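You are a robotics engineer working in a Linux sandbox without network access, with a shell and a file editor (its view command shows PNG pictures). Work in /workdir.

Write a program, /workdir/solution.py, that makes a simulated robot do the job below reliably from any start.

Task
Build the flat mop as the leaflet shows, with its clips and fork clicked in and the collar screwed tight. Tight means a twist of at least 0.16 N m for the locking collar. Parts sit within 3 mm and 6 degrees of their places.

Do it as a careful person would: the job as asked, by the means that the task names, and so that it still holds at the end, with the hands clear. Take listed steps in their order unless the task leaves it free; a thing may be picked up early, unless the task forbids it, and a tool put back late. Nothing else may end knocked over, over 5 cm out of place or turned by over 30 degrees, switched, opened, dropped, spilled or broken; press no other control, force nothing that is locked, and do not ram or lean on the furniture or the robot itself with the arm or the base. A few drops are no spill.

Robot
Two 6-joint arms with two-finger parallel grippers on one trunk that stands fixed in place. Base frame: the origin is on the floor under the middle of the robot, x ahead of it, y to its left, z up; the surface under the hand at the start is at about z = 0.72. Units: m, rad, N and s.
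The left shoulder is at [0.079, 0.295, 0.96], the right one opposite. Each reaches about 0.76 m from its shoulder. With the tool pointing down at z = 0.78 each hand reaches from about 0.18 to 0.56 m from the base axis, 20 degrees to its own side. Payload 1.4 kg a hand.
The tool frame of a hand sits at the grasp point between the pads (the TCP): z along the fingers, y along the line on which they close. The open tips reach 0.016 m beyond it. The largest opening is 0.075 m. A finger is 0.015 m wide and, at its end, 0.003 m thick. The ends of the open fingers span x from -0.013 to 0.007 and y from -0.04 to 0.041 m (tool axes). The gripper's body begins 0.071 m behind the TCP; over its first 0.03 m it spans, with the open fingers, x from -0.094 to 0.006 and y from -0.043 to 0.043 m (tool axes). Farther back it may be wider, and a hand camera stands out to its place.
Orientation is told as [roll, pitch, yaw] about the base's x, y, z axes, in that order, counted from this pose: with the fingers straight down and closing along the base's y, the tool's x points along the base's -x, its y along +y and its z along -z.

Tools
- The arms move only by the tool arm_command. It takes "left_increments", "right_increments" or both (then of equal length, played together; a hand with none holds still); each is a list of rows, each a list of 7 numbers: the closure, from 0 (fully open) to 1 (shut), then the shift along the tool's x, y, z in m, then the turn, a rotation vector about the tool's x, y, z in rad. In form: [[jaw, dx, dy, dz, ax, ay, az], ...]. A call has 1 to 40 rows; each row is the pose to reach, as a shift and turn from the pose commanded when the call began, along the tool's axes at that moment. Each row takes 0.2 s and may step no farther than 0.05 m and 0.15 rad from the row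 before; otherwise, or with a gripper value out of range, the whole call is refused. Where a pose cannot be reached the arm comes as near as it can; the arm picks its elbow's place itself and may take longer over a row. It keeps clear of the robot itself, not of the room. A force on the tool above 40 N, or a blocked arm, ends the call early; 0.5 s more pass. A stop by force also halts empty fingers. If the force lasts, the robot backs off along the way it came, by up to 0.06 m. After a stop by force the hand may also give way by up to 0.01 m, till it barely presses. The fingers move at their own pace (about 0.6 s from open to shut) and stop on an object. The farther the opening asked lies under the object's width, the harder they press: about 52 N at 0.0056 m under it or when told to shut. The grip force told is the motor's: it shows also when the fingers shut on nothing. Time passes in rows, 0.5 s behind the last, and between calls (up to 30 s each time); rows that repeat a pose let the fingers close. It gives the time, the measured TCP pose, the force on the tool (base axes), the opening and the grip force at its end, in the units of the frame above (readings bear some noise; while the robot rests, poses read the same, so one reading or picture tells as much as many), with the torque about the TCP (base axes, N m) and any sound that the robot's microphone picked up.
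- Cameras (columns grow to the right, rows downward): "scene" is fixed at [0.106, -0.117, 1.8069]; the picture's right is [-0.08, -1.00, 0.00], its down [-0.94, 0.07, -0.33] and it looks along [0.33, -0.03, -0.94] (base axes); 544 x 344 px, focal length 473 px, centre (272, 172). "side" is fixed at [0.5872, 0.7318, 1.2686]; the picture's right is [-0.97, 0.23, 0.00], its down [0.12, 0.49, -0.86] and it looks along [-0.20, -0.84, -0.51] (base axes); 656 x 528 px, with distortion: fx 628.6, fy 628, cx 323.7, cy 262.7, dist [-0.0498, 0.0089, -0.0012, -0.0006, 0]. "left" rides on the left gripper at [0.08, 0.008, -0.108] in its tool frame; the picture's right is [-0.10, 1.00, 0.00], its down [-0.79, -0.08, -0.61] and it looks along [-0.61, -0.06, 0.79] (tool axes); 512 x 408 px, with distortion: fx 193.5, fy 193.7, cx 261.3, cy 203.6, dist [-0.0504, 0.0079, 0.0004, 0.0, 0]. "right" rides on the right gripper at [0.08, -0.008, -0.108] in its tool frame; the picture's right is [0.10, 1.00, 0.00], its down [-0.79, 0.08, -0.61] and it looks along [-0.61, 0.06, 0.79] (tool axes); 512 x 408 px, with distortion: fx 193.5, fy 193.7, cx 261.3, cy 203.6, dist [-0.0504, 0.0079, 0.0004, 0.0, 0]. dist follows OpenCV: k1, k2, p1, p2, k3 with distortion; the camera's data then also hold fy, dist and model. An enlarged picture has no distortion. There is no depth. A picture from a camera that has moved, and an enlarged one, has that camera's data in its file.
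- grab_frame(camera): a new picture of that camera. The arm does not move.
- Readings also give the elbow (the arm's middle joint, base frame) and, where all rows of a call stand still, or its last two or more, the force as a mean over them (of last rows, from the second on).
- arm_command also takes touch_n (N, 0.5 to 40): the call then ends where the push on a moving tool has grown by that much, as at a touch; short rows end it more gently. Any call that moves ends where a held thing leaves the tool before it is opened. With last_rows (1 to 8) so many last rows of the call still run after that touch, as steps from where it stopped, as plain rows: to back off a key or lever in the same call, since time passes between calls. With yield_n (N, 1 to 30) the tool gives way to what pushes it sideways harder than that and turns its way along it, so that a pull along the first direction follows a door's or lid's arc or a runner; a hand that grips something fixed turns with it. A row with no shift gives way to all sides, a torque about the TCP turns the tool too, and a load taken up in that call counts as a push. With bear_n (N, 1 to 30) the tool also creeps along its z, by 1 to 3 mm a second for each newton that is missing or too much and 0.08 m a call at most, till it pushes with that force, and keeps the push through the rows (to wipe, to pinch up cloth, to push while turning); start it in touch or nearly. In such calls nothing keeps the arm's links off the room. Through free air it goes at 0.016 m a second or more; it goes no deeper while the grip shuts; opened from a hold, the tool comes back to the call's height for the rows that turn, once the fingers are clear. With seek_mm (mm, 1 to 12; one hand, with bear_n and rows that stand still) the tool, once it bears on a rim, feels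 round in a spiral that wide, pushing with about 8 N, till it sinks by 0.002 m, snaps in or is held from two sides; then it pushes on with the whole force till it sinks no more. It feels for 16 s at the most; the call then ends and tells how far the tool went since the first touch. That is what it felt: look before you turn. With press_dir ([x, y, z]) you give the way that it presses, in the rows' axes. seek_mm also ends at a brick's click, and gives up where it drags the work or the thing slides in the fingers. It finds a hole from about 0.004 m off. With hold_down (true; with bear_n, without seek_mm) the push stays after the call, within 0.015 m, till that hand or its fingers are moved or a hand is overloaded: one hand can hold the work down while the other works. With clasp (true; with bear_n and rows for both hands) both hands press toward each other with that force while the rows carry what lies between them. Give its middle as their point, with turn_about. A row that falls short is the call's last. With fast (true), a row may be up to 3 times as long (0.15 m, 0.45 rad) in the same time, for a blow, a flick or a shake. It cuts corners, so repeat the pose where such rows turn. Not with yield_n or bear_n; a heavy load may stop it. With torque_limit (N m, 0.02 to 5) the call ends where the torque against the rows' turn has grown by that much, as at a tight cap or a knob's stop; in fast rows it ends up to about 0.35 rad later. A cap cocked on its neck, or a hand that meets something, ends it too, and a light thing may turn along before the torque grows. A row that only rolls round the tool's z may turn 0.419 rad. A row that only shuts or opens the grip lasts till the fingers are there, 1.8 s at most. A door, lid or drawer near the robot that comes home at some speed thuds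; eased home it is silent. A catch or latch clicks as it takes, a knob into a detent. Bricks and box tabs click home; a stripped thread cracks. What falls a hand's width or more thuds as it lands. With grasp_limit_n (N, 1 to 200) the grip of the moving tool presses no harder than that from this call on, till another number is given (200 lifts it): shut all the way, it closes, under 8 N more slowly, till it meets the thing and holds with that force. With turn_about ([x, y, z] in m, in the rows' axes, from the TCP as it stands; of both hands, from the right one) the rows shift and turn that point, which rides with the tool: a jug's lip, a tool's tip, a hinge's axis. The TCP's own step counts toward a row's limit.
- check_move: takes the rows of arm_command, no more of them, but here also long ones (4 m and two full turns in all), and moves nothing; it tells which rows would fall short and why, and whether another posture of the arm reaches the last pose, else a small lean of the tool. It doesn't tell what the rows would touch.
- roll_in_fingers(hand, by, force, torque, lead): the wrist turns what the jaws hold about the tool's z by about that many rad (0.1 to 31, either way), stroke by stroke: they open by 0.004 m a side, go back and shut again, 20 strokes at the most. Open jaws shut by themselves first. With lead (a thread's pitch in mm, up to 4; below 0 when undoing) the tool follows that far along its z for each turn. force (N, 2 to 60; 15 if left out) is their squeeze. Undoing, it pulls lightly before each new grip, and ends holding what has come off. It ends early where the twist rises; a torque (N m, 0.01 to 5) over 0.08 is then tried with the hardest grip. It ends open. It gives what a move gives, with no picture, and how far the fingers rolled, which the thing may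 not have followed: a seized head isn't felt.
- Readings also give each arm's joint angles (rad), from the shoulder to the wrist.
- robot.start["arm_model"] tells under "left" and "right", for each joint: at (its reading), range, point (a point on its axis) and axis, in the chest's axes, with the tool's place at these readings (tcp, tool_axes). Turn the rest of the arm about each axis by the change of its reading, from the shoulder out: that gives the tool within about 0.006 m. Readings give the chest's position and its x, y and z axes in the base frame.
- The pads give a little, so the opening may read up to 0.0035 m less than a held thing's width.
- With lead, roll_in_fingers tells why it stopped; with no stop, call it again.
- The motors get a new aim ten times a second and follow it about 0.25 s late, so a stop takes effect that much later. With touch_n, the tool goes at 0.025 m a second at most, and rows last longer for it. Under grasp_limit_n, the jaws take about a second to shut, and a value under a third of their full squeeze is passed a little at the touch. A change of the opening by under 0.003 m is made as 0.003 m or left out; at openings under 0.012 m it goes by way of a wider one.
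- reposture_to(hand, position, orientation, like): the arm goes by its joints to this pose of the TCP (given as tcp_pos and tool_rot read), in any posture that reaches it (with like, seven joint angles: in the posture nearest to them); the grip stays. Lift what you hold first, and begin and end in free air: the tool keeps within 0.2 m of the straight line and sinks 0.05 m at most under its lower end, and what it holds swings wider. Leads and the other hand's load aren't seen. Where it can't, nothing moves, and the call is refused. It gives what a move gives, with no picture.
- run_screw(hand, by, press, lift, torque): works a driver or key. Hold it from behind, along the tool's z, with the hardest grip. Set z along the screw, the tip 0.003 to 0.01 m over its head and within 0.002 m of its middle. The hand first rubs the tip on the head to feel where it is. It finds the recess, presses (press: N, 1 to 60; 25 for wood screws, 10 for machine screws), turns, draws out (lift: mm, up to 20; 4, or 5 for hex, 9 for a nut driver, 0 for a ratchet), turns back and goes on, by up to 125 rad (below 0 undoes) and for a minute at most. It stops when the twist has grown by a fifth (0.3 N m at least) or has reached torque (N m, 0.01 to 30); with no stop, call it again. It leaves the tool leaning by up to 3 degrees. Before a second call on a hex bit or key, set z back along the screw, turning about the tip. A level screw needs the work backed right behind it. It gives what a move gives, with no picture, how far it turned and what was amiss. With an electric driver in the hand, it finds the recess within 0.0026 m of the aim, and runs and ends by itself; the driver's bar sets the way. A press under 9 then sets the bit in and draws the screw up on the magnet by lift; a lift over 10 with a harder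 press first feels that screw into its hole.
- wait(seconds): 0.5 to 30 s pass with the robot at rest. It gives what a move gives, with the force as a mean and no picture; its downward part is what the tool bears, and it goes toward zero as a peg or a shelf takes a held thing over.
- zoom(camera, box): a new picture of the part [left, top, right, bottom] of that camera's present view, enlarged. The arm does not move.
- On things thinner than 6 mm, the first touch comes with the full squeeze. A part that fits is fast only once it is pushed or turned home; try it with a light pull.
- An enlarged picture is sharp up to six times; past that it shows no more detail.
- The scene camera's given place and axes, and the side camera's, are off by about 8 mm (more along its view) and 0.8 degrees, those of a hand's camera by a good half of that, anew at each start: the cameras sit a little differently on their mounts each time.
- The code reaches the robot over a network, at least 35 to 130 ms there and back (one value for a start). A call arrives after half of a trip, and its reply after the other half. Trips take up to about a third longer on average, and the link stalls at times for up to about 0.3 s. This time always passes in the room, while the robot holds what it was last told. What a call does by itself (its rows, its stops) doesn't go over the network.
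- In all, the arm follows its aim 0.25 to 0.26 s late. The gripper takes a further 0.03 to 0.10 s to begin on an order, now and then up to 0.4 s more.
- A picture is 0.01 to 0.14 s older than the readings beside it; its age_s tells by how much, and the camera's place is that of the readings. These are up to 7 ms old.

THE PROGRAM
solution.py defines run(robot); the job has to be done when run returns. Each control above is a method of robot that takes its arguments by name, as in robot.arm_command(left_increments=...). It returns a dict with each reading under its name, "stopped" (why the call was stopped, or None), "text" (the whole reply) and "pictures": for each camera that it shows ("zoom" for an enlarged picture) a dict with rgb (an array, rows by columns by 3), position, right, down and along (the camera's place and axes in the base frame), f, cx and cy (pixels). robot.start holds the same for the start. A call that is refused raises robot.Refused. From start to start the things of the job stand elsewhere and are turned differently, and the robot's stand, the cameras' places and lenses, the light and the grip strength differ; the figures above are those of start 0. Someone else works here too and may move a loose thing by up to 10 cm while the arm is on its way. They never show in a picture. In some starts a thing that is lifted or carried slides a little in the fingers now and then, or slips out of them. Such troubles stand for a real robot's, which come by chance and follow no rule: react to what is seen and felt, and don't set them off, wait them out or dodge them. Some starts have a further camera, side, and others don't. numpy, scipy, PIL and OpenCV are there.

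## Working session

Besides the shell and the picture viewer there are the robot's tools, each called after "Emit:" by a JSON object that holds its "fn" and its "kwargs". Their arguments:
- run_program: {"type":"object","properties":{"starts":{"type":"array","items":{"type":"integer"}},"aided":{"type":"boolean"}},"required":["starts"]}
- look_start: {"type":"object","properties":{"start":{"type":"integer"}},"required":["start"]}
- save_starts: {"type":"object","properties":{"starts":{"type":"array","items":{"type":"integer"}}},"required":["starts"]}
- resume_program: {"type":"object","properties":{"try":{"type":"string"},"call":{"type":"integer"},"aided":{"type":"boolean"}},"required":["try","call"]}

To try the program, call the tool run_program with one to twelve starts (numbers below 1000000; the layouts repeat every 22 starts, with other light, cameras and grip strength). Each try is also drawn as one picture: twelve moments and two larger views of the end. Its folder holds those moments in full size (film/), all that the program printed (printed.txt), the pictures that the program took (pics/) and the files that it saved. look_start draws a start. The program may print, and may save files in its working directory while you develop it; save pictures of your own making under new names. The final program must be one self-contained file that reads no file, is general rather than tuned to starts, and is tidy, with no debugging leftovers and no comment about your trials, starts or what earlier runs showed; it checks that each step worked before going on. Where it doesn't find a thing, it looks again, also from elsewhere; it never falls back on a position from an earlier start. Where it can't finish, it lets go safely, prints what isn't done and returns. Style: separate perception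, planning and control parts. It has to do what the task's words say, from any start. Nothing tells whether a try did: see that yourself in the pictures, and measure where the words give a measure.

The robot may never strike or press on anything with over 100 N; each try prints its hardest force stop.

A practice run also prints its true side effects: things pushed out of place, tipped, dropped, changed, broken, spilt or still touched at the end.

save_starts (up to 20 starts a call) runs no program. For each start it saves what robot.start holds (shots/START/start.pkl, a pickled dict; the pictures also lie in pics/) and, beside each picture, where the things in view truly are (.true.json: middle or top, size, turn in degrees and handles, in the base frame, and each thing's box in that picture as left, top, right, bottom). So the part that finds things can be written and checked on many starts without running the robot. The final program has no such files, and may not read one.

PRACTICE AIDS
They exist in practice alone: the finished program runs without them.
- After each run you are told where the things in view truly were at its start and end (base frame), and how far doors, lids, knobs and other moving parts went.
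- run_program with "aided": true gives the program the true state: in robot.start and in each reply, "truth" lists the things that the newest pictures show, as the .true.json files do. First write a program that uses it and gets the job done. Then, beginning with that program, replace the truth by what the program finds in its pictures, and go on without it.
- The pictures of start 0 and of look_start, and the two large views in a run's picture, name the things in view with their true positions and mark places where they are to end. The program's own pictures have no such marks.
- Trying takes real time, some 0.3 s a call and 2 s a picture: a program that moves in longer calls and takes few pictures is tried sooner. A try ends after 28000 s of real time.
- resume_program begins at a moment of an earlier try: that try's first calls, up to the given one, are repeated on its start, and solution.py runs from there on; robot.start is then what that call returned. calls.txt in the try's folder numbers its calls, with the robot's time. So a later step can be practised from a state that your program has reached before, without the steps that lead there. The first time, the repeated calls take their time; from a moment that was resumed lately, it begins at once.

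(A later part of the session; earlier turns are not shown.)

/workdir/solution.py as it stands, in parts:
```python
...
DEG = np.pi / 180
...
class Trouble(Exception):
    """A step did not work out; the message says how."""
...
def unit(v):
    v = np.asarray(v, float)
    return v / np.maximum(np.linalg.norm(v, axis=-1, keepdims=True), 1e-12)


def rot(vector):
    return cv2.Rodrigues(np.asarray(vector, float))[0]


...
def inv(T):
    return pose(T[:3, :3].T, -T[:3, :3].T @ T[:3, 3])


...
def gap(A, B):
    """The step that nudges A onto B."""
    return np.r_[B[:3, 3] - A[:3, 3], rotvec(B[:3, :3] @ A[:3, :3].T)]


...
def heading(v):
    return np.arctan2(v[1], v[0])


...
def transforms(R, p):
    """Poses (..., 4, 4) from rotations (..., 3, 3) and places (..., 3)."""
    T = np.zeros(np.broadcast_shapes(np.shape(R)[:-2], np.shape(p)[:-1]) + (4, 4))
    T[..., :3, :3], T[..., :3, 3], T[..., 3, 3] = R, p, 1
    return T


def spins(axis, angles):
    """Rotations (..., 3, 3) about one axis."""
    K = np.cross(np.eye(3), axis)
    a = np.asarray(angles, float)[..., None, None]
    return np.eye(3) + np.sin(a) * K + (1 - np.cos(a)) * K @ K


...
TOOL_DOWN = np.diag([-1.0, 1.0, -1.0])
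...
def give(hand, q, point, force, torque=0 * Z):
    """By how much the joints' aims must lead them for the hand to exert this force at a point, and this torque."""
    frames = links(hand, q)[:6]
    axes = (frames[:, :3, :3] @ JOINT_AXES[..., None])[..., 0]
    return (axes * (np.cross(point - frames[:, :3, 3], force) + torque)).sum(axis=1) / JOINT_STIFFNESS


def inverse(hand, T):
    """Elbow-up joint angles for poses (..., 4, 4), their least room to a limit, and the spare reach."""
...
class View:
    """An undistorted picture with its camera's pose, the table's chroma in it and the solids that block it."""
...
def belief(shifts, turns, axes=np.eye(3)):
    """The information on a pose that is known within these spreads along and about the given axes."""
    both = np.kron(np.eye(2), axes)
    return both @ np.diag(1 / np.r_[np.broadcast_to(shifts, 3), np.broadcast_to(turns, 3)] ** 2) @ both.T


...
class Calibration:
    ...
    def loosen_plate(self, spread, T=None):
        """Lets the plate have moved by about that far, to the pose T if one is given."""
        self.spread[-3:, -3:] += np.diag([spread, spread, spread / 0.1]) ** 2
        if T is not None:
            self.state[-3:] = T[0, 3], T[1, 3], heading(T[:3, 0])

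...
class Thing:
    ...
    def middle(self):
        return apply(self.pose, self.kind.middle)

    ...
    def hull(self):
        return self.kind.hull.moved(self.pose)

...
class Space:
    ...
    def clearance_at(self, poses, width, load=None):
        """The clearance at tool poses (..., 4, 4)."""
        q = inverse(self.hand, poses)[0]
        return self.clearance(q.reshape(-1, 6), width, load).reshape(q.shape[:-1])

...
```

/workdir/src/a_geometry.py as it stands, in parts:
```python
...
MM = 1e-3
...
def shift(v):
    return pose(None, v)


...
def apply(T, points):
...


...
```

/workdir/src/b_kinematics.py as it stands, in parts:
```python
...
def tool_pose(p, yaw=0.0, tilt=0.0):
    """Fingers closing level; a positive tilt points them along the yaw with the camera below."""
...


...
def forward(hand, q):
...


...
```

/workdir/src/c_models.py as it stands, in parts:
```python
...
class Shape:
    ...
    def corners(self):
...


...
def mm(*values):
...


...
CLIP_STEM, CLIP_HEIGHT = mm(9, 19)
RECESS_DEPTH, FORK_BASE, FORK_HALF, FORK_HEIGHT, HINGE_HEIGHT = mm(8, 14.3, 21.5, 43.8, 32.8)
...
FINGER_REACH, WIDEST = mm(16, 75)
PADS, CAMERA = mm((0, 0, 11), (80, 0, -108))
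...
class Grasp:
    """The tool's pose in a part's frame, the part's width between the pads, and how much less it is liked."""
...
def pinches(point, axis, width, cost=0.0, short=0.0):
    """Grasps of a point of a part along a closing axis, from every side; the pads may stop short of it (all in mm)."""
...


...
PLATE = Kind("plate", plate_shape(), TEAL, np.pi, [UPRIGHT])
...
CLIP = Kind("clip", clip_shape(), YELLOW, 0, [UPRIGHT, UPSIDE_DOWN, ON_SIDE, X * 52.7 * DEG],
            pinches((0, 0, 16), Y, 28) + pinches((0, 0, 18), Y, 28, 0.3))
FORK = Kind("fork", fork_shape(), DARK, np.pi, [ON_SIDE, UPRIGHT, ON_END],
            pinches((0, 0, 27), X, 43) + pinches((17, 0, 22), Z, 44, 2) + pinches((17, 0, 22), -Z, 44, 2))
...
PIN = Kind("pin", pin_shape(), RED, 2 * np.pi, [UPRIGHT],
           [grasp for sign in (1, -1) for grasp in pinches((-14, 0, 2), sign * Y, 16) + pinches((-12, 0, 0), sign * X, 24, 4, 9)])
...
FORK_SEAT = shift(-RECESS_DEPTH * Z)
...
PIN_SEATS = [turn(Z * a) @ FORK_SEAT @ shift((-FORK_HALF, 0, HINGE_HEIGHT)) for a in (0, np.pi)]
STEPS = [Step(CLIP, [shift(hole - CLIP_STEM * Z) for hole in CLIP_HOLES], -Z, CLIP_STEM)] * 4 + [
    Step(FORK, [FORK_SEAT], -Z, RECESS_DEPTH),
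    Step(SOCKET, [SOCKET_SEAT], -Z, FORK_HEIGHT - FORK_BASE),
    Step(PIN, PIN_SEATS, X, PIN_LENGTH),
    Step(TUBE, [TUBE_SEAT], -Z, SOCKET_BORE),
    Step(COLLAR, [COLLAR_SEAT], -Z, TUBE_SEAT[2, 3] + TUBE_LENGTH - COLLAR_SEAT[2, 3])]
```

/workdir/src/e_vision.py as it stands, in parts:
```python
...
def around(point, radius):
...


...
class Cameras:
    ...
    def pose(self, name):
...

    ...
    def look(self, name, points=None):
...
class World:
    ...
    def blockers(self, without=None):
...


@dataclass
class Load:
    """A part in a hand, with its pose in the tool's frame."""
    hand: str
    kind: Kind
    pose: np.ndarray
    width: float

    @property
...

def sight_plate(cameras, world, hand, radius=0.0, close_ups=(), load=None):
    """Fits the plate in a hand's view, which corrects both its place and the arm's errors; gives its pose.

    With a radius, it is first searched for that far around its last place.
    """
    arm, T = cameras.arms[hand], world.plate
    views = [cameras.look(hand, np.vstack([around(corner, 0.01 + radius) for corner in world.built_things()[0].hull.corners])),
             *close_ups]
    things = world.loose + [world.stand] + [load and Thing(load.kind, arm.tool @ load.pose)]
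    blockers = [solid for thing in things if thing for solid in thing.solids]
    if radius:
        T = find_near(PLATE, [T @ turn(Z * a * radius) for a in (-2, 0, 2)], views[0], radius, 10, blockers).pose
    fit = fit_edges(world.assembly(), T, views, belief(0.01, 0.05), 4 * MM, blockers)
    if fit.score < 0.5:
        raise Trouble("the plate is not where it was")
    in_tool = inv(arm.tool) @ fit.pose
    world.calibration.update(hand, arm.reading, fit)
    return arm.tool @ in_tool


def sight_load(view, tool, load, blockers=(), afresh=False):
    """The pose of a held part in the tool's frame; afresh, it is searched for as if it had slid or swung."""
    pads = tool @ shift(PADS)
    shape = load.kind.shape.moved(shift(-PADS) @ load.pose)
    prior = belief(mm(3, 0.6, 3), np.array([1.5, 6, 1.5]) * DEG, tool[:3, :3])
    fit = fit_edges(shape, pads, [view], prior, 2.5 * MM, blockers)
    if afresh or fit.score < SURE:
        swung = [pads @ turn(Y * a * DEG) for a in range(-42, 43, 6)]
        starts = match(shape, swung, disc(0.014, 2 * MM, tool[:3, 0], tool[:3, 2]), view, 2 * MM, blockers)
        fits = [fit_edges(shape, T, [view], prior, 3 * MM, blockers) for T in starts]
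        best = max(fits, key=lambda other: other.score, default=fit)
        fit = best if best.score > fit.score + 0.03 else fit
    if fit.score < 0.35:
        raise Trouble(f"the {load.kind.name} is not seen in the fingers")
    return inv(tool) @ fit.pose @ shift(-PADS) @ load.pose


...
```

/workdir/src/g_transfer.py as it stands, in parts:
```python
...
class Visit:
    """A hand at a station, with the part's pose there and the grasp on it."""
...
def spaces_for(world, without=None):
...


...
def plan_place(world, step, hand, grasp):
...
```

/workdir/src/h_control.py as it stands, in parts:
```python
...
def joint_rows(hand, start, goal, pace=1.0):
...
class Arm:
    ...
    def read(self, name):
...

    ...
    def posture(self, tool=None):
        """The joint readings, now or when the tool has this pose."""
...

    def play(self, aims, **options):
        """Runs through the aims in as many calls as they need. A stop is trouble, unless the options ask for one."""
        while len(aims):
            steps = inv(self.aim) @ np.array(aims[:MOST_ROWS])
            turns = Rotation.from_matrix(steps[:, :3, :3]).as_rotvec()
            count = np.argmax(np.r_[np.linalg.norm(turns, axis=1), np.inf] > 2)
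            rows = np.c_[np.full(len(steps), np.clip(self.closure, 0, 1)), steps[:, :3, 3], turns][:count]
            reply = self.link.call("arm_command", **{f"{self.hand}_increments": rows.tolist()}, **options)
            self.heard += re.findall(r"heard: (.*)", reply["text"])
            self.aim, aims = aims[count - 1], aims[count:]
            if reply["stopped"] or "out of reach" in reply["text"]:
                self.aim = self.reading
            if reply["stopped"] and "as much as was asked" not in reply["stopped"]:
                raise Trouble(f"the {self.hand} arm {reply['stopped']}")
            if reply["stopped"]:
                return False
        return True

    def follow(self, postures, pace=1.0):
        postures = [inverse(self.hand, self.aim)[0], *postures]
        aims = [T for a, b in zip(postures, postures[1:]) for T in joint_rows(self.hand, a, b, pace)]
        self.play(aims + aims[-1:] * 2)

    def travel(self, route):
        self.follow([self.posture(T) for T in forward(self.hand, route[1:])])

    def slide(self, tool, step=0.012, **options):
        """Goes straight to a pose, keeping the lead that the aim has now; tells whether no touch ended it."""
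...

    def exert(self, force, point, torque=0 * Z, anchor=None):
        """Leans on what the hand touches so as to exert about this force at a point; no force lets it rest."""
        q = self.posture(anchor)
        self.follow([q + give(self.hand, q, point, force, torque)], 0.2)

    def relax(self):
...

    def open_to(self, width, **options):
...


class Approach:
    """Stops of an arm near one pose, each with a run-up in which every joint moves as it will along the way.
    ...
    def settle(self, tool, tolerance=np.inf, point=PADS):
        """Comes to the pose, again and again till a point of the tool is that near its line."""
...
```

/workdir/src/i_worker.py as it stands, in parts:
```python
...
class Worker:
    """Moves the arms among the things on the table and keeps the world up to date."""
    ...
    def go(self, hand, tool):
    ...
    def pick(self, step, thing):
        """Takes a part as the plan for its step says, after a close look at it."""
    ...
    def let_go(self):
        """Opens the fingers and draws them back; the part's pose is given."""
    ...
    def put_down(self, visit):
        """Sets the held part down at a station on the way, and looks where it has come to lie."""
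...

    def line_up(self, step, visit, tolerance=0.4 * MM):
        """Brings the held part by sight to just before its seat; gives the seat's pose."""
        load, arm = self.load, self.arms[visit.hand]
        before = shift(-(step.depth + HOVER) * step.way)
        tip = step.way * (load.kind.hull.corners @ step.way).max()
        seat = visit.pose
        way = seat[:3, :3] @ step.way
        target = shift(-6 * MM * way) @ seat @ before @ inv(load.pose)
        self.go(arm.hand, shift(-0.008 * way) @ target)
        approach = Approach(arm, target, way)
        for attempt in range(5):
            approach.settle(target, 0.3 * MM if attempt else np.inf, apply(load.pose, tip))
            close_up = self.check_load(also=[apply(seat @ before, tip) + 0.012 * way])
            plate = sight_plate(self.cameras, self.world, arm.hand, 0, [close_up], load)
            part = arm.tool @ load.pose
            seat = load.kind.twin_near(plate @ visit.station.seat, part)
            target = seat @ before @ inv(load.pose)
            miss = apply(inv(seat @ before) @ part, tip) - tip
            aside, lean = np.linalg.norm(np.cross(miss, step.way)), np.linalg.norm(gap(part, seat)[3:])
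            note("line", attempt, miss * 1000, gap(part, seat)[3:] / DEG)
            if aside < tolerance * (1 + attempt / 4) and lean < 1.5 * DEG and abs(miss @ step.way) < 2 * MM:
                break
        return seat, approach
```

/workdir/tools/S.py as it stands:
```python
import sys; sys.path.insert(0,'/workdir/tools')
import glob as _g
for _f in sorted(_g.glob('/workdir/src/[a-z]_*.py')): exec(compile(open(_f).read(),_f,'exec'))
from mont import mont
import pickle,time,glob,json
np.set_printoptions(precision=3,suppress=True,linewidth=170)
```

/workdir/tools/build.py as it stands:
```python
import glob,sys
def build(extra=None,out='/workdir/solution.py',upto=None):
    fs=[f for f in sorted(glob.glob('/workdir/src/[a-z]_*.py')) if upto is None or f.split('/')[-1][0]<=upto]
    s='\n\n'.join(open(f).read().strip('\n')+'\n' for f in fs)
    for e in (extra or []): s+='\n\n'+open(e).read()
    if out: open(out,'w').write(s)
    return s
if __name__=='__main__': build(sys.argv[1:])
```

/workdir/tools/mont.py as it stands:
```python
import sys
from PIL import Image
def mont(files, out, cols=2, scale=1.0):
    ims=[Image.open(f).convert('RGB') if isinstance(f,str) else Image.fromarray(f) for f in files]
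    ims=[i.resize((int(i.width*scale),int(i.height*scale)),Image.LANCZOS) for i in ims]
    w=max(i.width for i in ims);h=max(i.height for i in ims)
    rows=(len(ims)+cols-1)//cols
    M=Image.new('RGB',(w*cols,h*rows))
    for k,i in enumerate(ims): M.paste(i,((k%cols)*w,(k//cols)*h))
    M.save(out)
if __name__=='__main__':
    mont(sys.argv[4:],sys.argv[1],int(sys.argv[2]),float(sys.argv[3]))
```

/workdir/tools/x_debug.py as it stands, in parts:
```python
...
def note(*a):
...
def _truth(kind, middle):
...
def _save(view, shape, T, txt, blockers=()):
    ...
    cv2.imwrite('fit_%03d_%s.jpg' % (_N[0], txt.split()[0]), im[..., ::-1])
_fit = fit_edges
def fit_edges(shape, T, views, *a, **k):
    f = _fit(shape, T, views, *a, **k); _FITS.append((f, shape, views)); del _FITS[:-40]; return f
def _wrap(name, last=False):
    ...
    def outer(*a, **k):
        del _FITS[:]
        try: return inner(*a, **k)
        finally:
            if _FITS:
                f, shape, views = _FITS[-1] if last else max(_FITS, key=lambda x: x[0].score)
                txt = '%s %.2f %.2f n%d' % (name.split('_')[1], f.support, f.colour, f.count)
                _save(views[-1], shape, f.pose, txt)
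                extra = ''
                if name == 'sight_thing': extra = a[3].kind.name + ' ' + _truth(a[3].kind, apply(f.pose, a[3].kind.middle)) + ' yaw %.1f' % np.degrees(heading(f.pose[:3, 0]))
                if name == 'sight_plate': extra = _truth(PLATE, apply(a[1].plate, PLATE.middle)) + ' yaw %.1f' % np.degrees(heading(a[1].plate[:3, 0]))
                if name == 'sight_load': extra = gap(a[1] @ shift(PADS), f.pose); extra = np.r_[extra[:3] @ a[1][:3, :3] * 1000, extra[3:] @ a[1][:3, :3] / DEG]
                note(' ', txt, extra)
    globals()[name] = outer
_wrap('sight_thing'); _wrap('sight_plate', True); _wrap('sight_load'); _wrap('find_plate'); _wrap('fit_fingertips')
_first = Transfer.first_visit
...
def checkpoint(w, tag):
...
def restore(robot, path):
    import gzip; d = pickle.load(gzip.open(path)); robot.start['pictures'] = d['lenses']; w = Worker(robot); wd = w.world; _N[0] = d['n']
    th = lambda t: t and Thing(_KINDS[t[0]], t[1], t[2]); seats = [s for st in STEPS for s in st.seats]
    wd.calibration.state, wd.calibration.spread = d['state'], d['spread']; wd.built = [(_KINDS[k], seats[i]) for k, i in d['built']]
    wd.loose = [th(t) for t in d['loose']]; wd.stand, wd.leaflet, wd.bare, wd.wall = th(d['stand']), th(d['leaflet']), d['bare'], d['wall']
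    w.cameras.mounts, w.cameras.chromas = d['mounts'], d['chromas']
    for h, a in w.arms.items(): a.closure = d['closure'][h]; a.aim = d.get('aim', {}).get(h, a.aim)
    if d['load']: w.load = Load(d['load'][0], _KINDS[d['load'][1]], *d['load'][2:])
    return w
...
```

```bash
cd /workdir && python tools/mont.py view/a.png 3 0.62 runs/015_start0/fit_276_load.jpg runs/015_start0/fit_279_load.jpg runs/015_start0/fit_285_load.jpg runs/015_start0/fit_309_load.jpg runs/015_start0/fit_322_load.jpg runs/015_start0/fit_332_load.jpg; python -c "
from PIL import Image; print(Image.open('view/a.png').size)"; sed -n 1,14p runs/015_start0/log.txt | cut -c1-200; cat tools/D.py; ls runs/015_start0/pics | head
```

```text
(951, 508)
[264 1s] CHECKPOINT 2
[264 1s] plan l-18,l-18 cost 1.226 at [0.58 0.07 0.75]
[266 1s]   cmd left 1 {} F [ 0.7 -0.3  0.9] T [-0.02 -0.01 -0.02] w 48.3 | 
[269 1s]    settle [ 1.14 -0.41  4.77]
[270 1s]   thing 0.94 0.97 n64 clip err [ 2.8 -0.4 -0.8] true [0.571, 0.071, 0.73] yaw -161.0 tilt 0 yaw 6.1
[271 1s]    settle [-2.2   0.06 -3.43]
[272 1s]    settle [-0.24 -0.23  0.91]
[273 1s] pick miss [-1.7  -0.18 -0.71]
[274 1s]   cmd left 1 {} F [-2.   0.   0.3] T [0.   0.04 0.  ] w 26.3 | 
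[276 2s]   load 0.76 0.88 n54 [ -0.15  -0.19   2.14   0.22 -27.27   0.13]
[276 2s] plan l-18 cost 0.518 at [0.49 0.01 0.76]
[276 2s] CHECKPOINT holding
[278 2s]    settle [-0.38 -0.64  4.49]
[279 2s]   load 0.56 0.96 n54 [-0.1  -0.27  0.04 -0.22  0.52 -0.06]
from S import *
import os
def load(run): return pickle.load(open(run+'/log.pkl','rb'))
RUNS=sorted(glob.glob('/workdir/runs/009_*')+glob.glob('/workdir/runs/010_*'))
G=lambda a,g=0.65:((np.asarray(a)/255.)**g*255).astype(np.uint8)
KN={'mop plate':PLATE,'cloth clip':CLIP,'swivel fork':FORK,'handle socket':SOCKET,'pivot pin':PIN,'handle tube':TUBE,'locking collar':COLLAR,'handle stand':STAND}
BY={k.name:k for k in KN.values()}
def campose(c): return pose(Rotation.from_matrix(np.c_[c['right'],c['down'],c['along']]).as_matrix(),c['position'])
def tpose(t):
    k=KN[t['name']]; R=rot(Z*t['yaw']*DEG)@(rot(X*np.pi/2) if t['tilt']>45 else np.eye(3)); return pose(R,t['centre']-R@k.middle)
def things(log): return [(KN[t['name']],tpose(t)) for l in log if l['tag']=='things' for t in l['things'] if t['name'] in KN]
def tchroma(log,cam):
    c=[l for l in log if l['tag']=='wide' and l['cam']==cam][0]['pic']; v=View(c['rgb'],campose(c),c['f'],(c['cx']-.5,c['cy']-.5),(0,0))
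    uv=v.project(disc(0.2,0.01)+[0.45,-0.1,0.72]); uv=uv[v.shows(uv)]; a,b=chroma(sample(v.image,uv)); return np.median(a),np.median(b)
def mkview(log,l,cam=None):
    c=l['pic']; h=l['cam']; bl=[s.moved(l['read'][h]) for s in finger_solids(l['width'][h])] if h in HANDS else []
    v=View(c['rgb'],campose(c),c['f'],(c['cx']-.5,c['cy']-.5),tchroma(log,h),bl); v.rgb=c['rgb']
    if cam is not None:
        D=cam@inv(v.camera); v.camera=cam; v.blockers=[s.moved(D) for s in v.blockers]
    return v
def overlay(v,shape,T,txt='',blockers=(),im=None,g=0.65):
    im=G(np.clip(v.image,0,255),g).copy() if im is None else im; e=visible_edges(shape,T,v,blockers)
    for p,w in zip(e.uv,e.weight): cv2.circle(im,(int(round(p[0])),int(round(p[1]))),1,(0,255,0) if w==1 else (255,0,255),-1)
    cv2.putText(im,txt,(4,24),0,0.8,(255,255,0),2); return im
def calibrated(r,log):
    pl=pickle.load(open('/tmp/plates.pkl','rb')); c=Calibration(); P=[T for k,T in things(log) if k is PLATE][0]; c.state[-3:]=P[0,3],P[1,3],heading(P[:3,0]); c.spread[-3:,-3:]=np.diag([4e-4,4e-4,.006])**2
    for i,l in enumerate(log):
        if l['tag']=='plate':
            h=l['cam']; rd=l['read'][h]; c.update(h,rd,Fit(c.tool(h,rd)@inv(rd)@pl[r,i][0],pl[r,i][1],1,1,99))
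    return c
def calview(log,l,c):
    h=l['cam']; return mkview(log,l,c.tool(h,l['read'][h])@inv(l['read'][h])@campose(l['pic'])) if h in HANDS else mkview(log,l)
306_zoom.json
306_zoom.png
313_zoom.json
313_zoom.png
319_zoom.json
319_zoom.png
322_zoom.json
322_zoom.png
323_zoom.json
323_zoom.png
```

View /workdir/view/a.png

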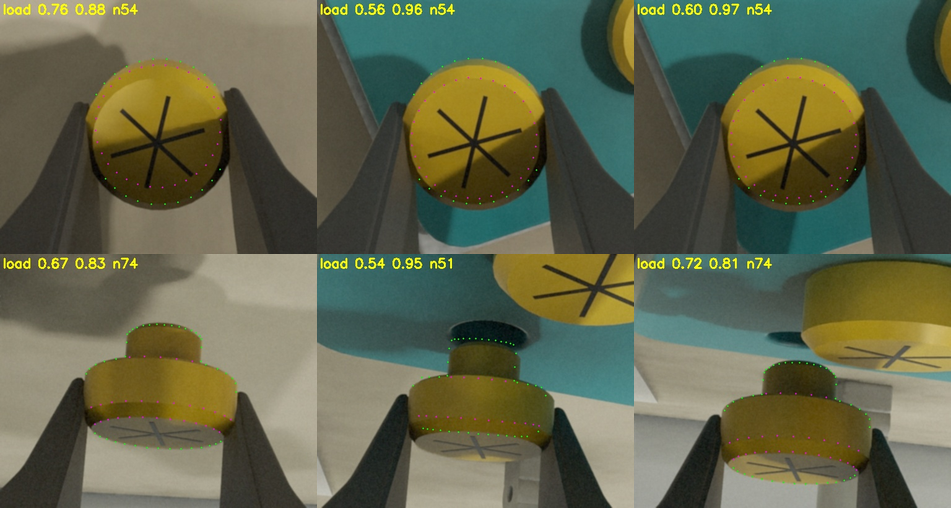

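```bash
cd /workdir && cat > tools/x_exp.py <<'EOF'
@guarded
def run(robot):
    w = restore(robot, '/workdir/runs/015_start0/ck_298.pkl')
    for hand, T in (('left', tool_pose((0.5, 0.1, 0.80), -0.4, 0.3)), ('right', tool_pose((0.40, -0.15, 0.80), 0.4, -0.1))):
        arm = w.arms[hand]; w.go(hand, T)
        ap = Approach(arm, T, -Z); goal = arm.posture(T)
        for name, shares, scale in (('fast', [1, 1, .6, .2, 0, 0, 0], 1), ('slow8', [1, 1, .75, .55, .4, .28, .18, .1, .04, 0, 0, 0], 1),
                             ('slow16', [1, 1] + list(np.linspace(1, 0, 17)[1:] ** 2) + [0, 0], 1), ('lin12', [1, 1] + list(np.linspace(1, 0, 13)[1:]) + [0, 0], 1),
                             ('big16', [.5, 1, 1] + list(np.linspace(1, 0, 17)[1:] ** 2) + [0, 0], 1.8)):
            out = []
            for k in range(7):
                off = np.random.default_rng(k).normal(0, 1, 3) * MM; g = arm.posture(shift(off) @ T)
                arm.play([forward(hand, g + ap.run_up * 0.5 * scale)] + [forward(hand, g + s * ap.run_up * scale) for s in shares])
                out.append((apply(arm.tool, PADS) - apply(T, PADS) - off) * 1000)
            out = np.array(out); note(hand, name, 'mean', out.mean(0), 'sd', out.std(0), out[:, 0], out[:, 1])
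EOF
python tools/build.py tools/x_debug.py tools/x_exp.py
```

```text
(no output)
```

Emit:
{"fn": "resume_program", "kwargs": {"try": "015_start0", "call": 298}}

```text
start 0: the program ran to its end; ended at 774 s after 73 calls; force stops 0; side effects: none; picture: runs/016_start0/film.png
truly, at the start (base frame, m): mop plate middle [0.462, -0.093, 0.729], turned -89.0 degrees; handle socket middle [0.645, -0.103, 0.759], turned 95.0 degrees; pivot pin middle [0.448, 0.175, 0.728], turned 70.0 degrees; handle tube middle [0.508, -0.328, 0.834], turned -101.0 degrees; cloth clip middle [0.404, 0.083, 0.73], turned 164.0 degrees; cloth clip middle [0.634, -0.046, 0.73], turned 58.0 degrees; cloth clip middle [0.571, 0.071, 0.73], turned -161.0 degrees; cloth clip middle [0.392, 0.264, 0.73], turned -153.0 degrees; swivel fork middle [0.547, 0.167, 0.736], turned -36.0 degrees; locking collar middle [0.511, -0.432, 0.733], turned 143.0 degrees; brown card box lid flap middle [0.533, 0.325, 0.721], turned to 0.0 degrees (shut 90.0, open 0.0); brown card box right lid wing middle [0.432, 0.421, 0.721], turned to 0.0 degrees (shut 90.0, open 0.0); handle stand middle [0.508, -0.328, 0.745], turned -101.0 degrees; brown card box lid middle [0.533, 0.424, 0.721], turned to 0.0 degrees (shut 90.0, open 0.0); brown card box right back ear middle [0.422, 0.528, 0.721], turned to 0.0 degrees (shut 90.0, open 0.0); brown card box left lid wing middle [0.634, 0.421, 0.721], turned to 0.0 degrees (shut 90.0, open 0.0)
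truly, at the end (base frame, m): mop plate middle [0.46, -0.093, 0.729], turned -88.0 degrees; handle socket middle [0.645, -0.103, 0.759], turned 95.0 degrees; pivot pin middle [0.448, 0.175, 0.728], turned 70.0 degrees; handle tube middle [0.508, -0.328, 0.834], turned -101.0 degrees; cloth clip middle [0.44, -0.188, 0.739], turned -104.0 degrees; cloth clip middle [0.634, -0.046, 0.73], turned 58.0 degrees; cloth clip middle [0.48, 0.003, 0.74], turned -153.0 degrees; cloth clip middle [0.434, 0.002, 0.739], turned 69.0 degrees; swivel fork middle [0.547, 0.167, 0.736], turned -36.0 degrees; locking collar middle [0.511, -0.432, 0.733], turned 143.0 degrees; handle stand middle [0.508, -0.328, 0.745], turned -101.0 degrees; brown card box right lid wing middle [0.432, 0.421, 0.721], turned to 0.0 degrees (shut 90.0, open 0.0); brown card box lid flap middle [0.533, 0.325, 0.721], turned to 0.0 degrees (shut 90.0, open 0.0); leaflet middle [0.757, -0.397, 0.853], turned -78.0 degrees
truly, parts that move: brown card box lid flap turns from 90 (shut) to 0 (open) degrees: 0 at the start, 0 to 0 on the way, 0 at the end; brown card box right lid wing turns from 90 (shut) to 0 (open) degrees: 0 at the start, 0 to 0 on the way, 0 at the end; brown card box lid turns from 90 (shut) to 0 (open) degrees: 0 at the start, 0 to 0 on the way, 0 at the end; brown card box right back ear turns from 90 (shut) to 0 (open) degrees: 0 at the start, 0 to 0 on the way, 0 at the end; brown card box left lid wing turns from 90 (shut) to 0 (open) degrees: 0 at the start, 0 to 0 on the way, 0 at the end; brown card box back wall turns from 90 (shut) to 0 (open) degrees: -0 at the start, -0 to -0 on the way, -0 at the end
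```

```bash
cd /workdir && cut -c1-220 runs/016_start0/log.txt | tail -20
```

```text
[306 1s] left fast mean [ 0.01 -0.3   3.66] sd [0.49 0.36 0.72] [-0.16 -0.09 -0.21  0.75  0.54 -0.87  0.11] [-0.37 -0.73 -0.06 -0.18  0.03  0.12 -0.88]
[313 1s] left slow8 mean [-0.34  0.08  3.58] sd [0.38 0.35 0.65] [-0.69 -0.28 -0.61  0.13 -0.04  0.04 -0.94] [ 0.49 -0.62  0.02 -0.2   0.32  0.27  0.3 ]
[320 1s] left slow16 mean [-0.45  0.2   3.39] sd [0.4  0.29 0.36] [-0.09 -0.3  -1.39 -0.17 -0.42 -0.36 -0.42] [ 0.54 -0.24  0.11  0.44  0.32  0.42 -0.16]
[327 1s] left lin12 mean [-0.07  0.15  3.19] sd [0.25 0.34 0.75] [ 0.02 -0.31  0.06  0.22 -0.02 -0.55  0.09] [-0.06 -0.26  0.12  0.44  0.27  0.74 -0.2 ]
[334 1s] left big16 mean [-0.35  0.37  2.94] sd [0.4  0.37 0.91] [-0.39 -0.43 -0.86 -0.52 -0.08  0.47 -0.63] [-0.02 -0.17  0.64  0.93  0.19  0.39  0.66]
[343 1s] right fast mean [-2.49  1.52  0.95] sd [0.29 0.29 0.37] [-2.97 -2.24 -2.42 -2.66 -1.99 -2.54 -2.6 ] [1.38 1.63 1.85 1.98 1.32 1.08 1.43]
[350 1s] right slow8 mean [-2.56  1.44  1.07] sd [0.42 0.37 0.43] [-2.25 -2.59 -2.8  -2.16 -2.08 -2.64 -3.39] [1.29 1.24 1.5  2.06 1.25 1.85 0.88]
[357 1s] right slow16 mean [-2.85  1.16  0.92] sd [0.41 0.61 0.36] [-2.25 -2.99 -2.93 -3.03 -2.38 -2.75 -3.59] [1.31 0.15 1.1  1.26 1.55 2.19 0.56]
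[364 1s] right lin12 mean [-2.83  1.08  1.16] sd [0.31 0.35 0.43] [-3.09 -2.27 -2.83 -2.66 -3.32 -2.76 -2.87] [1.19 1.04 1.28 0.67 0.83 0.76 1.76]
[371 1s] right big16 mean [-3.08  0.65  0.55] sd [0.48 0.41 0.73] [-3.43 -2.59 -2.52 -3.51 -2.51 -3.27 -3.7 ] [0.71 0.63 1.35 0.98 0.68 0.13 0.11]
[371 1s] END
```

```bash
cd /workdir && python - <<'EOF'
import re
def sub(path, old, new, count=1):
    s = open(path).read(); assert old in s, (path, old); open(path, 'w').write(s.replace(old, new, count))
sub('src/c_models.py', 'pinches((0, 0, 16), Y, 28) + pinches((0, 0, 18), Y, 28, 0.3))', 'pinches((0, 0, 17.5), Y, 28) + pinches((0, 0, 19), Y, 28, 0.3))')
sub('src/c_models.py', '''@dataclass
class Step:
    """A step of the leaflet: the part's seats in the plate's frame, the way in (in its own axes) and how deep."""
    kind: Kind
    seats: list
    way: np.ndarray
    depth: float
''', '''def thumbs(height, width):
    """Poses of the tool with its fingertips, that far apart along x, on a part at that height (both in mm)."""
    R = rot(Z * np.pi / 2) @ TOOL_DOWN @ spins(Y, np.arange(-45, 46, 5) * DEG)
    places = mm(0, 0, height) + Z * 5.5 * MM * np.abs(R[:, 2:, 0]) - R @ (FINGER_REACH * Z)
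    return [Grasp(T, width * MM) for T in transforms(R, places)]


@dataclass
class Step:
    """A step of the leaflet: the part's seats in the plate's frame, the way in (in its own axes) and how deep.

    A part that clicks in also has the ways to press on it.
    """
    kind: Kind
    seats: list
    way: np.ndarray
    depth: float
    presses: list = ()
''')
sub('src/c_models.py', '-Z, CLIP_STEM)] * 4 + [\n    Step(FORK, [FORK_SEAT], -Z, RECESS_DEPTH),', '-Z, CLIP_STEM, thumbs(19, 0))] * 4 + [\n    Step(FORK, [FORK_SEAT], -Z, RECESS_DEPTH, thumbs(43.8, 31)),')
# plate fit without update
sub('src/e_vision.py', '''def sight_plate(cameras, world, hand, radius=0.0, close_ups=(), load=None):
    """Fits the plate in a hand's view, which corrects both its place and the arm's errors; gives its pose.

    With a radius, it is first searched for that far around its last place.
    """
''', '''def fit_plate(cameras, world, hand, radius=0.0, close_ups=(), load=None):
    """Fits the plate in a hand's view; with a radius, it is first searched for that far around its last place."""
''')
sub('src/e_vision.py', '''        raise Trouble("the plate is not where it was")
    in_tool''', '''        raise Trouble("the plate is not where it was")
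    return fit


def sight_plate(cameras, world, hand, *hints):
    """Fits the plate in a hand's view, which corrects both its place and the arm's errors; gives its pose."""
    arm, fit = cameras.arms[hand], fit_plate(cameras, world, hand, *hints)
    in_tool''')
sub('src/e_vision.py', 'np.array([1.5, 6, 1.5]) * DEG', 'np.array([1.0, 1.5, 1.0]) * DEG')
sub('src/e_vision.py', 'best.score > fit.score + 0.03', 'best.score > fit.score + 0.22')
sub('src/h_control.py', '''            if reply["stopped"] and "as much as was asked" not in reply["stopped"]:
                raise Trouble(f"the {self.hand} arm {reply['stopped']}")
            if reply["stopped"]:
                return False
        return True

    def follow(self, postures, pace=1.0):
        postures = [inverse(self.hand, self.aim)[0], *postures]
        aims = [T for a, b in zip(postures, postures[1:]) for T in joint_rows(self.hand, a, b, pace)]
        self.play(aims + aims[-1:] * 2)
''', '''            if reply["stopped"]:
                if not may_stop:
                    raise Trouble(f"the {self.hand} arm {reply['stopped']}")
                return False
        return True

    def follow(self, postures, pace=1.0, **options):
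        postures = [inverse(self.hand, self.aim)[0], *postures]
        aims = [T for a, b in zip(postures, postures[1:]) for T in joint_rows(self.hand, a, b, pace)]
        return self.play(aims + aims[-1:] * 2, **options)
''')
sub('src/h_control.py', '''    def play(self, aims, **options):
        """Runs through the aims in as many calls as they need. A stop is trouble, unless the options ask for one."""''', '''    def play(self, aims, may_stop=False, **options):
        """Runs through the aims in as many calls as they need; tells whether nothing stopped the arm."""''')
sub('src/h_control.py', '''        """Leans on what the hand touches so as to exert about this force at a point; no force lets it rest."""
        q = self.posture(anchor)
        self.follow([q + give(self.hand, q, point, force, torque)], 0.2)''', '''        """Leans on what the hand touches so as to exert about this force at a point; tells whether the arm could."""
        q = self.posture(anchor)
        return self.follow([q + give(self.hand, q, point, force, torque)], 0.3, may_stop=True)''')
sub('src/i_worker.py', "approach.settle(target, 0.3 * MM if attempt", "approach.settle(target, 0.45 * MM if attempt")
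sub('src/i_worker.py', "tolerance=0.4 * MM", "tolerance=0.55 * MM")
# planning of presses
s = open('src/g_transfer.py').read()
s += '''

def plan_press(world, step, seat):
    """The visit in which fingertips press on a part in its seat with the least give in the arm."""
    part, choices = world.plate @ seat, []
    for space in spaces_for(world):
        for T in part @ step.kind.twins:
            tools = T @ np.array([press.tool for press in step.presses])
            for press, tool, strain in zip(step.presses, tools, space.strain(tools)):
                if strain < np.inf:
                    lead = give(space.hand, inverse(space.hand, tool)[0], apply(tool, FINGER_REACH * Z), -20 * Z)
                    choices.append((10 * np.abs(lead).max() + 0.5 * strain, space, Visit(space.hand, None, T, press)))
    for _, space, visit in sorted(choices, key=lambda choice: choice[0]):
        if space.clearance_at(shift(0.02 * Z) @ visit.tool, visit.grasp.width) > 8 * MM:
            return visit
    raise Trouble(f"no hand can press on the {step.kind.name}")
'''
open('src/g_transfer.py', 'w').write(s)
EOF
cat > src/j_main.py <<'EOF'
def note(*a): pass
# =============================================================================
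# Control: fitting the parts
# =============================================================================

HOPS = [mm((0, 0), (1.4, 0), (-1.4, 0)), mm((0, 0), (2.8, 0), (-2.8, 0), (0, 1.3), (0, -1.3)),
        mm((1.4, 1.3), (-1.4, -1.3), (1.4, -1.3), (-1.4, 1.3)), mm((0, 0), (4.2, 0), (-4.2, 0))]


class Fitter(Worker):
    """Puts parts into their seats."""

    def lacking(self, step, seat):
        """How far the held part still has to go to a seat's pose, by the arm's readings."""
        return (seat - self.arms[self.load.hand].tool @ self.load.pose)[:3, 3] @ seat[:3, :3] @ step.way

    def enter(self, step, visit):
        """Feels for the opening: a part that lands on the rim is lifted and tried a little aside. Gives the seat."""
        arm = self.arms[visit.hand]
        for hops in HOPS:
            seat, approach = self.line_up(step, visit)
            start, way = arm.tool, approach.way
            sideways = np.c_[unit(np.cross(start[:3, 1], way)), start[:3, 1]]
            for hop in hops:
                if hop.any():
                    approach.settle(shift(sideways @ hop) @ start, 0.5 * MM)
                arm.slide(shift((self.lacking(step, seat) - step.depth + 0.012) * way) @ arm.tool, 0.003)
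                note("IN", step.kind.name, hop * 1000, "entered", (step.depth - self.lacking(step, seat)) * 1000, arm.push)
                if step.depth - self.lacking(step, seat) < 7 * MM and step.kind is not PIN:
                    arm.exert(4 * way, apply(arm.tool, PADS))
                    note("  nudged", (step.depth - self.lacking(step, seat)) * 1000, arm.push)
                if step.depth - self.lacking(step, seat) > 5.5 * MM:
                    return seat
                arm.relax()
                arm.slide(shift(-0.004 * way) @ start, 0.004)
            self.world.calibration.loosen_plate(2 * MM)
        raise Trouble(f"the {step.kind.name} does not go in")

    def bear(self, arm, point, forces):
        """Presses down harder and harder till there is a click; tells whether there was one."""
        for force in forces:
            able = arm.exert(-force * Z, apply(arm.tool, point))
            note("PRESS", force, apply(arm.tool, point) * 1000, arm.push, arm.heard)
            if arm.heard or not able:
                break
        arm.relax()
        return bool(arm.heard)

    def press(self, step, seat):
        """Presses a part that lies in its seat home with the fingertips; tells whether it clicked."""
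        visit = plan_press(self.world, step, seat)
        arm, on_plate = self.arms[visit.hand], inv(self.world.plate) @ visit.tool
        self.go(arm.hand, shift(0.04 * Z) @ visit.tool)
        arm.open_to(visit.grasp.width)
        approach = Approach(arm, visit.tool, -Z)
        approach.settle(shift(0.025 * Z) @ visit.tool)
        tool = sight_plate(self.cameras, self.world, arm.hand, 0.01) @ on_plate
        approach.settle(shift(0.012 * Z) @ tool, 1 * MM)
        arm.heard = []
        arm.slide(shift(-2 * MM * Z) @ tool, 0.003)
        clicked = self.bear(arm, FINGER_REACH * Z, (8, 16, 22, 28, 34))
        arm.slide(shift(0.04 * Z) @ arm.tool, 0.008)
        return clicked

    def insert(self, step, visit):
        arm = self.arms[visit.hand]
        arm.heard = []
        seat = self.enter(step, visit)
        way = seat[:3, :3] @ step.way
        if self.lacking(step, seat) > 2 * MM:
            arm.slide(shift((self.lacking(step, seat) + 2 * MM) * way) @ arm.tool, 0.003)
        note("LACK", self.lacking(step, seat) * 1000, arm.push)
        if step.presses:
            clicked = self.bear(arm, PADS, (9, 14, 18))
        else:
            for f in ((2, 4) if step.kind is PIN else (4, 8)):
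                arm.exert(f * way, apply(arm.tool, PADS)); note("LACK", f, self.lacking(step, seat) * 1000, arm.push, arm.heard)
            arm.relax()
        note("RELAX", self.lacking(step, seat) * 1000, arm.push)
        self.let_go()
        self.world.built.append((step.kind, visit.station.seat))
        self.world.calibration.loosen_plate(2 * MM)
        plate = sight_plate(self.cameras, self.world, arm.hand, 0.01)
        T = plate @ visit.station.seat
        view = self.cameras.look(arm.hand, np.vstack([around(c, 0.01) for c in apply(T, step.kind.hull.corners)]))
        fit = fit_edges(step.kind.shape, T, [view], belief(3 * MM, 3 * DEG), 4 * MM)
        _save(view, step.kind.shape, fit.pose, 'seated'); _record('seated', view=view, kind=step.kind.name, T=T, plate=plate)
        note("SEATED", gap(T, fit.pose) * np.r_[[1000] * 3, [1 / DEG] * 3], fit.score, _truth(step.kind, apply(T, step.kind.middle)))
        if step.presses and not clicked:
            note("PRESSED", self.press(step, visit.station.seat))


def do_step(worker, step):
    thing = min((thing for thing in worker.world.loose if thing.kind is step.kind), key=lambda thing: thing.middle[0])
    for _ in range(5):
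        worker.pick(step, thing)
        load = worker.load
        visit = plan_place(worker.world, step, load.hand, Grasp(inv(load.pose), load.width))
        if visit.station.seat is not None:
            checkpoint(worker, 'holding')
            return worker.insert(step, visit)
        thing = worker.put_down(visit)
EOF
python - <<'EOF'
p='/workdir/tools/x_debug.py'; s=open(p).read()
s=s.replace("w = Worker(robot); wd", "w = globals().get('Builder', Fitter)(robot); wd")
s=s.replace("_fit = fit_edges\n", '''def _plain(x):
    if isinstance(x, View): return dict(_view=cv2.imencode('.png', x.rgb)[1], camera=x.camera, f=x.f, centre=x.centre, chroma=x.table_chroma, blockers=_plain(x.blockers))
    if isinstance(x, Solid): return dict(_solid=x.corners.astype(np.float32), planes=x.planes.astype(np.float32))
    if isinstance(x, (list, tuple)): return [_plain(y) for y in x]
    return x
_vinit = View.__init__
def _vkeep(self, rgb, *a, **k): _vinit(self, rgb, *a, **k); self.rgb = rgb
View.__init__ = _vkeep
def _record(tag, **k):
    os.makedirs('rec', exist_ok=True); pickle.dump({n: _plain(v) for n, v in k.items()}, open('rec/%03d_%s.pkl' % (_N[0], tag), 'wb'))
_fit = fit_edges
''')
s=s.replace('''        try: return inner(*a, **k)
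        finally:
            if _FITS:
                f, shape, views = _FITS[-1] if last else max(_FITS, key=lambda x: x[0].score)
''','''        res = None
        try:
            res = inner(*a, **k); return res
        finally:
            if _FITS:
                f, shape, views = _FITS[-1] if last else max(_FITS, key=lambda x: x[0].score)
                if name == 'sight_load':
                    _record('load', view=a[0], tool=a[1], kind=a[2].kind.name, pose=a[2].pose, width=a[2].width, blockers=a[3], result=res, truth=_truth(a[2].kind, apply(a[1] @ a[2].pose, a[2].kind.middle)))
                    if res is not None: f = min((x[0] for x in _FITS), key=lambda f: np.abs(inv(a[1]) @ f.pose @ shift(-PADS) @ a[2].pose - res).max())
                if name == 'sight_thing':
                    _record('thing', view=views[0], kind=a[3].kind.name, pose=a[3].pose, result=f.pose, blockers=a[1].blockers(a[3]), truth=_truth(a[3].kind, apply(f.pose, a[3].kind.middle)))
                    if res is not None: f = res
''')
s=s.replace("_wrap('sight_plate', True)", "_wrap('fit_plate', True)").replace("if name == 'sight_plate'", "if name == 'fit_plate'")
s=s.replace("_truth(PLATE, apply(a[1].plate, PLATE.middle)) + ' yaw %.1f' % np.degrees(heading(a[1].plate[:3, 0]))", "_truth(PLATE, apply(f.pose, PLATE.middle)) + ' yaw %.1f' % np.degrees(heading(f.pose[:3, 0]))")
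open(p,'w').write(s)
EOF
cat > tools/x_exp.py <<'EOF'
@guarded
def run(robot):
    w = restore(robot, '/workdir/runs/015_start0/ck_298.pkl')
    note("PRESSED", w.press(STEPS[0], w.world.built[-1][1]))
    for k, step in list(enumerate(STEPS[:8]))[3:]:
        checkpoint(w, k); do_step(w, step)
    checkpoint(w, 'end')
EOF
python tools/build.py tools/x_debug.py tools/x_exp.py; python -c "import ast;ast.parse(open('solution.py').read())"
```

```text
(no output)
```

Emit:
{"fn": "resume_program", "kwargs": {"try": "015_start0", "call": 298, "aided": true}}

```text
start 0: the program ran to its end; ended at 827 s after 191 calls; force stops 0; side effects: none; picture: runs/017_start0/film.png
truly, at the start (base frame, m): mop plate middle [0.462, -0.093, 0.729], turned -89.0 degrees; handle socket middle [0.645, -0.103, 0.759], turned 95.0 degrees; pivot pin middle [0.448, 0.175, 0.728], turned 70.0 degrees; handle tube middle [0.508, -0.328, 0.834], turned -101.0 degrees; cloth clip middle [0.404, 0.083, 0.73], turned 164.0 degrees; cloth clip middle [0.634, -0.046, 0.73], turned 58.0 degrees; cloth clip middle [0.571, 0.071, 0.73], turned -161.0 degrees; cloth clip middle [0.392, 0.264, 0.73], turned -153.0 degrees; swivel fork middle [0.547, 0.167, 0.736], turned -36.0 degrees; locking collar middle [0.511, -0.432, 0.733], turned 143.0 degrees; brown card box lid flap middle [0.533, 0.325, 0.721], turned to 0.0 degrees (shut 90.0, open 0.0); brown card box right lid wing middle [0.432, 0.421, 0.721], turned to 0.0 degrees (shut 90.0, open 0.0); handle stand middle [0.508, -0.328, 0.745], turned -101.0 degrees; brown card box lid middle [0.533, 0.424, 0.721], turned to 0.0 degrees (shut 90.0, open 0.0); brown card box right back ear middle [0.422, 0.528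, 0.721], turned to 0.0 degrees (shut 90.0, open 0.0); brown card box left lid wing middle [0.634, 0.421, 0.721], turned to 0.0 degrees (shut 90.0, open 0.0)
truly, at the end (base frame, m): mop plate middle [0.458, -0.106, 0.729], turned -88.0 degrees; handle socket middle [0.458, -0.106, 0.783], turned 92.0 degrees; pivot pin middle [0.457, -0.085, 0.761], turned 93.0 degrees; handle tube middle [0.458, -0.106, 0.888], turned 62.0 degrees; cloth clip middle [0.438, -0.202, 0.739], turned -104.0 degrees; cloth clip middle [0.483, -0.201, 0.739], turned 27.0 degrees; cloth clip middle [0.478, -0.011, 0.739], turned -153.0 degrees; cloth clip middle [0.432, -0.012, 0.739], turned 69.0 degrees; swivel fork middle [0.458, -0.106, 0.751], turned 92.0 degrees; locking collar middle [0.511, -0.432, 0.733], turned 143.0 degrees; handle stand middle [0.508, -0.328, 0.745], turned -101.0 degrees; brown card box right lid wing middle [0.432, 0.421, 0.721], turned to 0.0 degrees (shut 90.0, open 0.0); leaflet middle [0.757, -0.397, 0.853], turned -78.0 degrees; brown card box lid flap middle [0.533, 0.325, 0.721], turned to 0.0 degrees (shut 90.0, open 0.0)
truly, parts that move: brown card box lid flap turns from 90 (shut) to 0 (open) degrees: 0 at the start, 0 to 0 on the way, 0 at the end; brown card box right lid wing turns from 90 (shut) to 0 (open) degrees: 0 at the start, 0 to 0 on the way, 0 at the end; brown card box lid turns from 90 (shut) to 0 (open) degrees: 0 at the start, 0 to 0 on the way, 0 at the end; brown card box right back ear turns from 90 (shut) to 0 (open) degrees: 0 at the start, 0 to 0 on the way, 0 at the end; brown card box left lid wing turns from 90 (shut) to 0 (open) degrees: 0 at the start, 0 to 0 on the way, 0 at the end; brown card box back wall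 turns from 90 (shut) to 0 (open) degrees: -0 at the start, -0 to -0 on the way, -0 at the end; brown card box left back ear turns from 90 (shut) to 0 (open) degrees: 0 at the start, 0 to 0 on the way, 0 at the end
ended: Trouble('the plate is not where it was')
```

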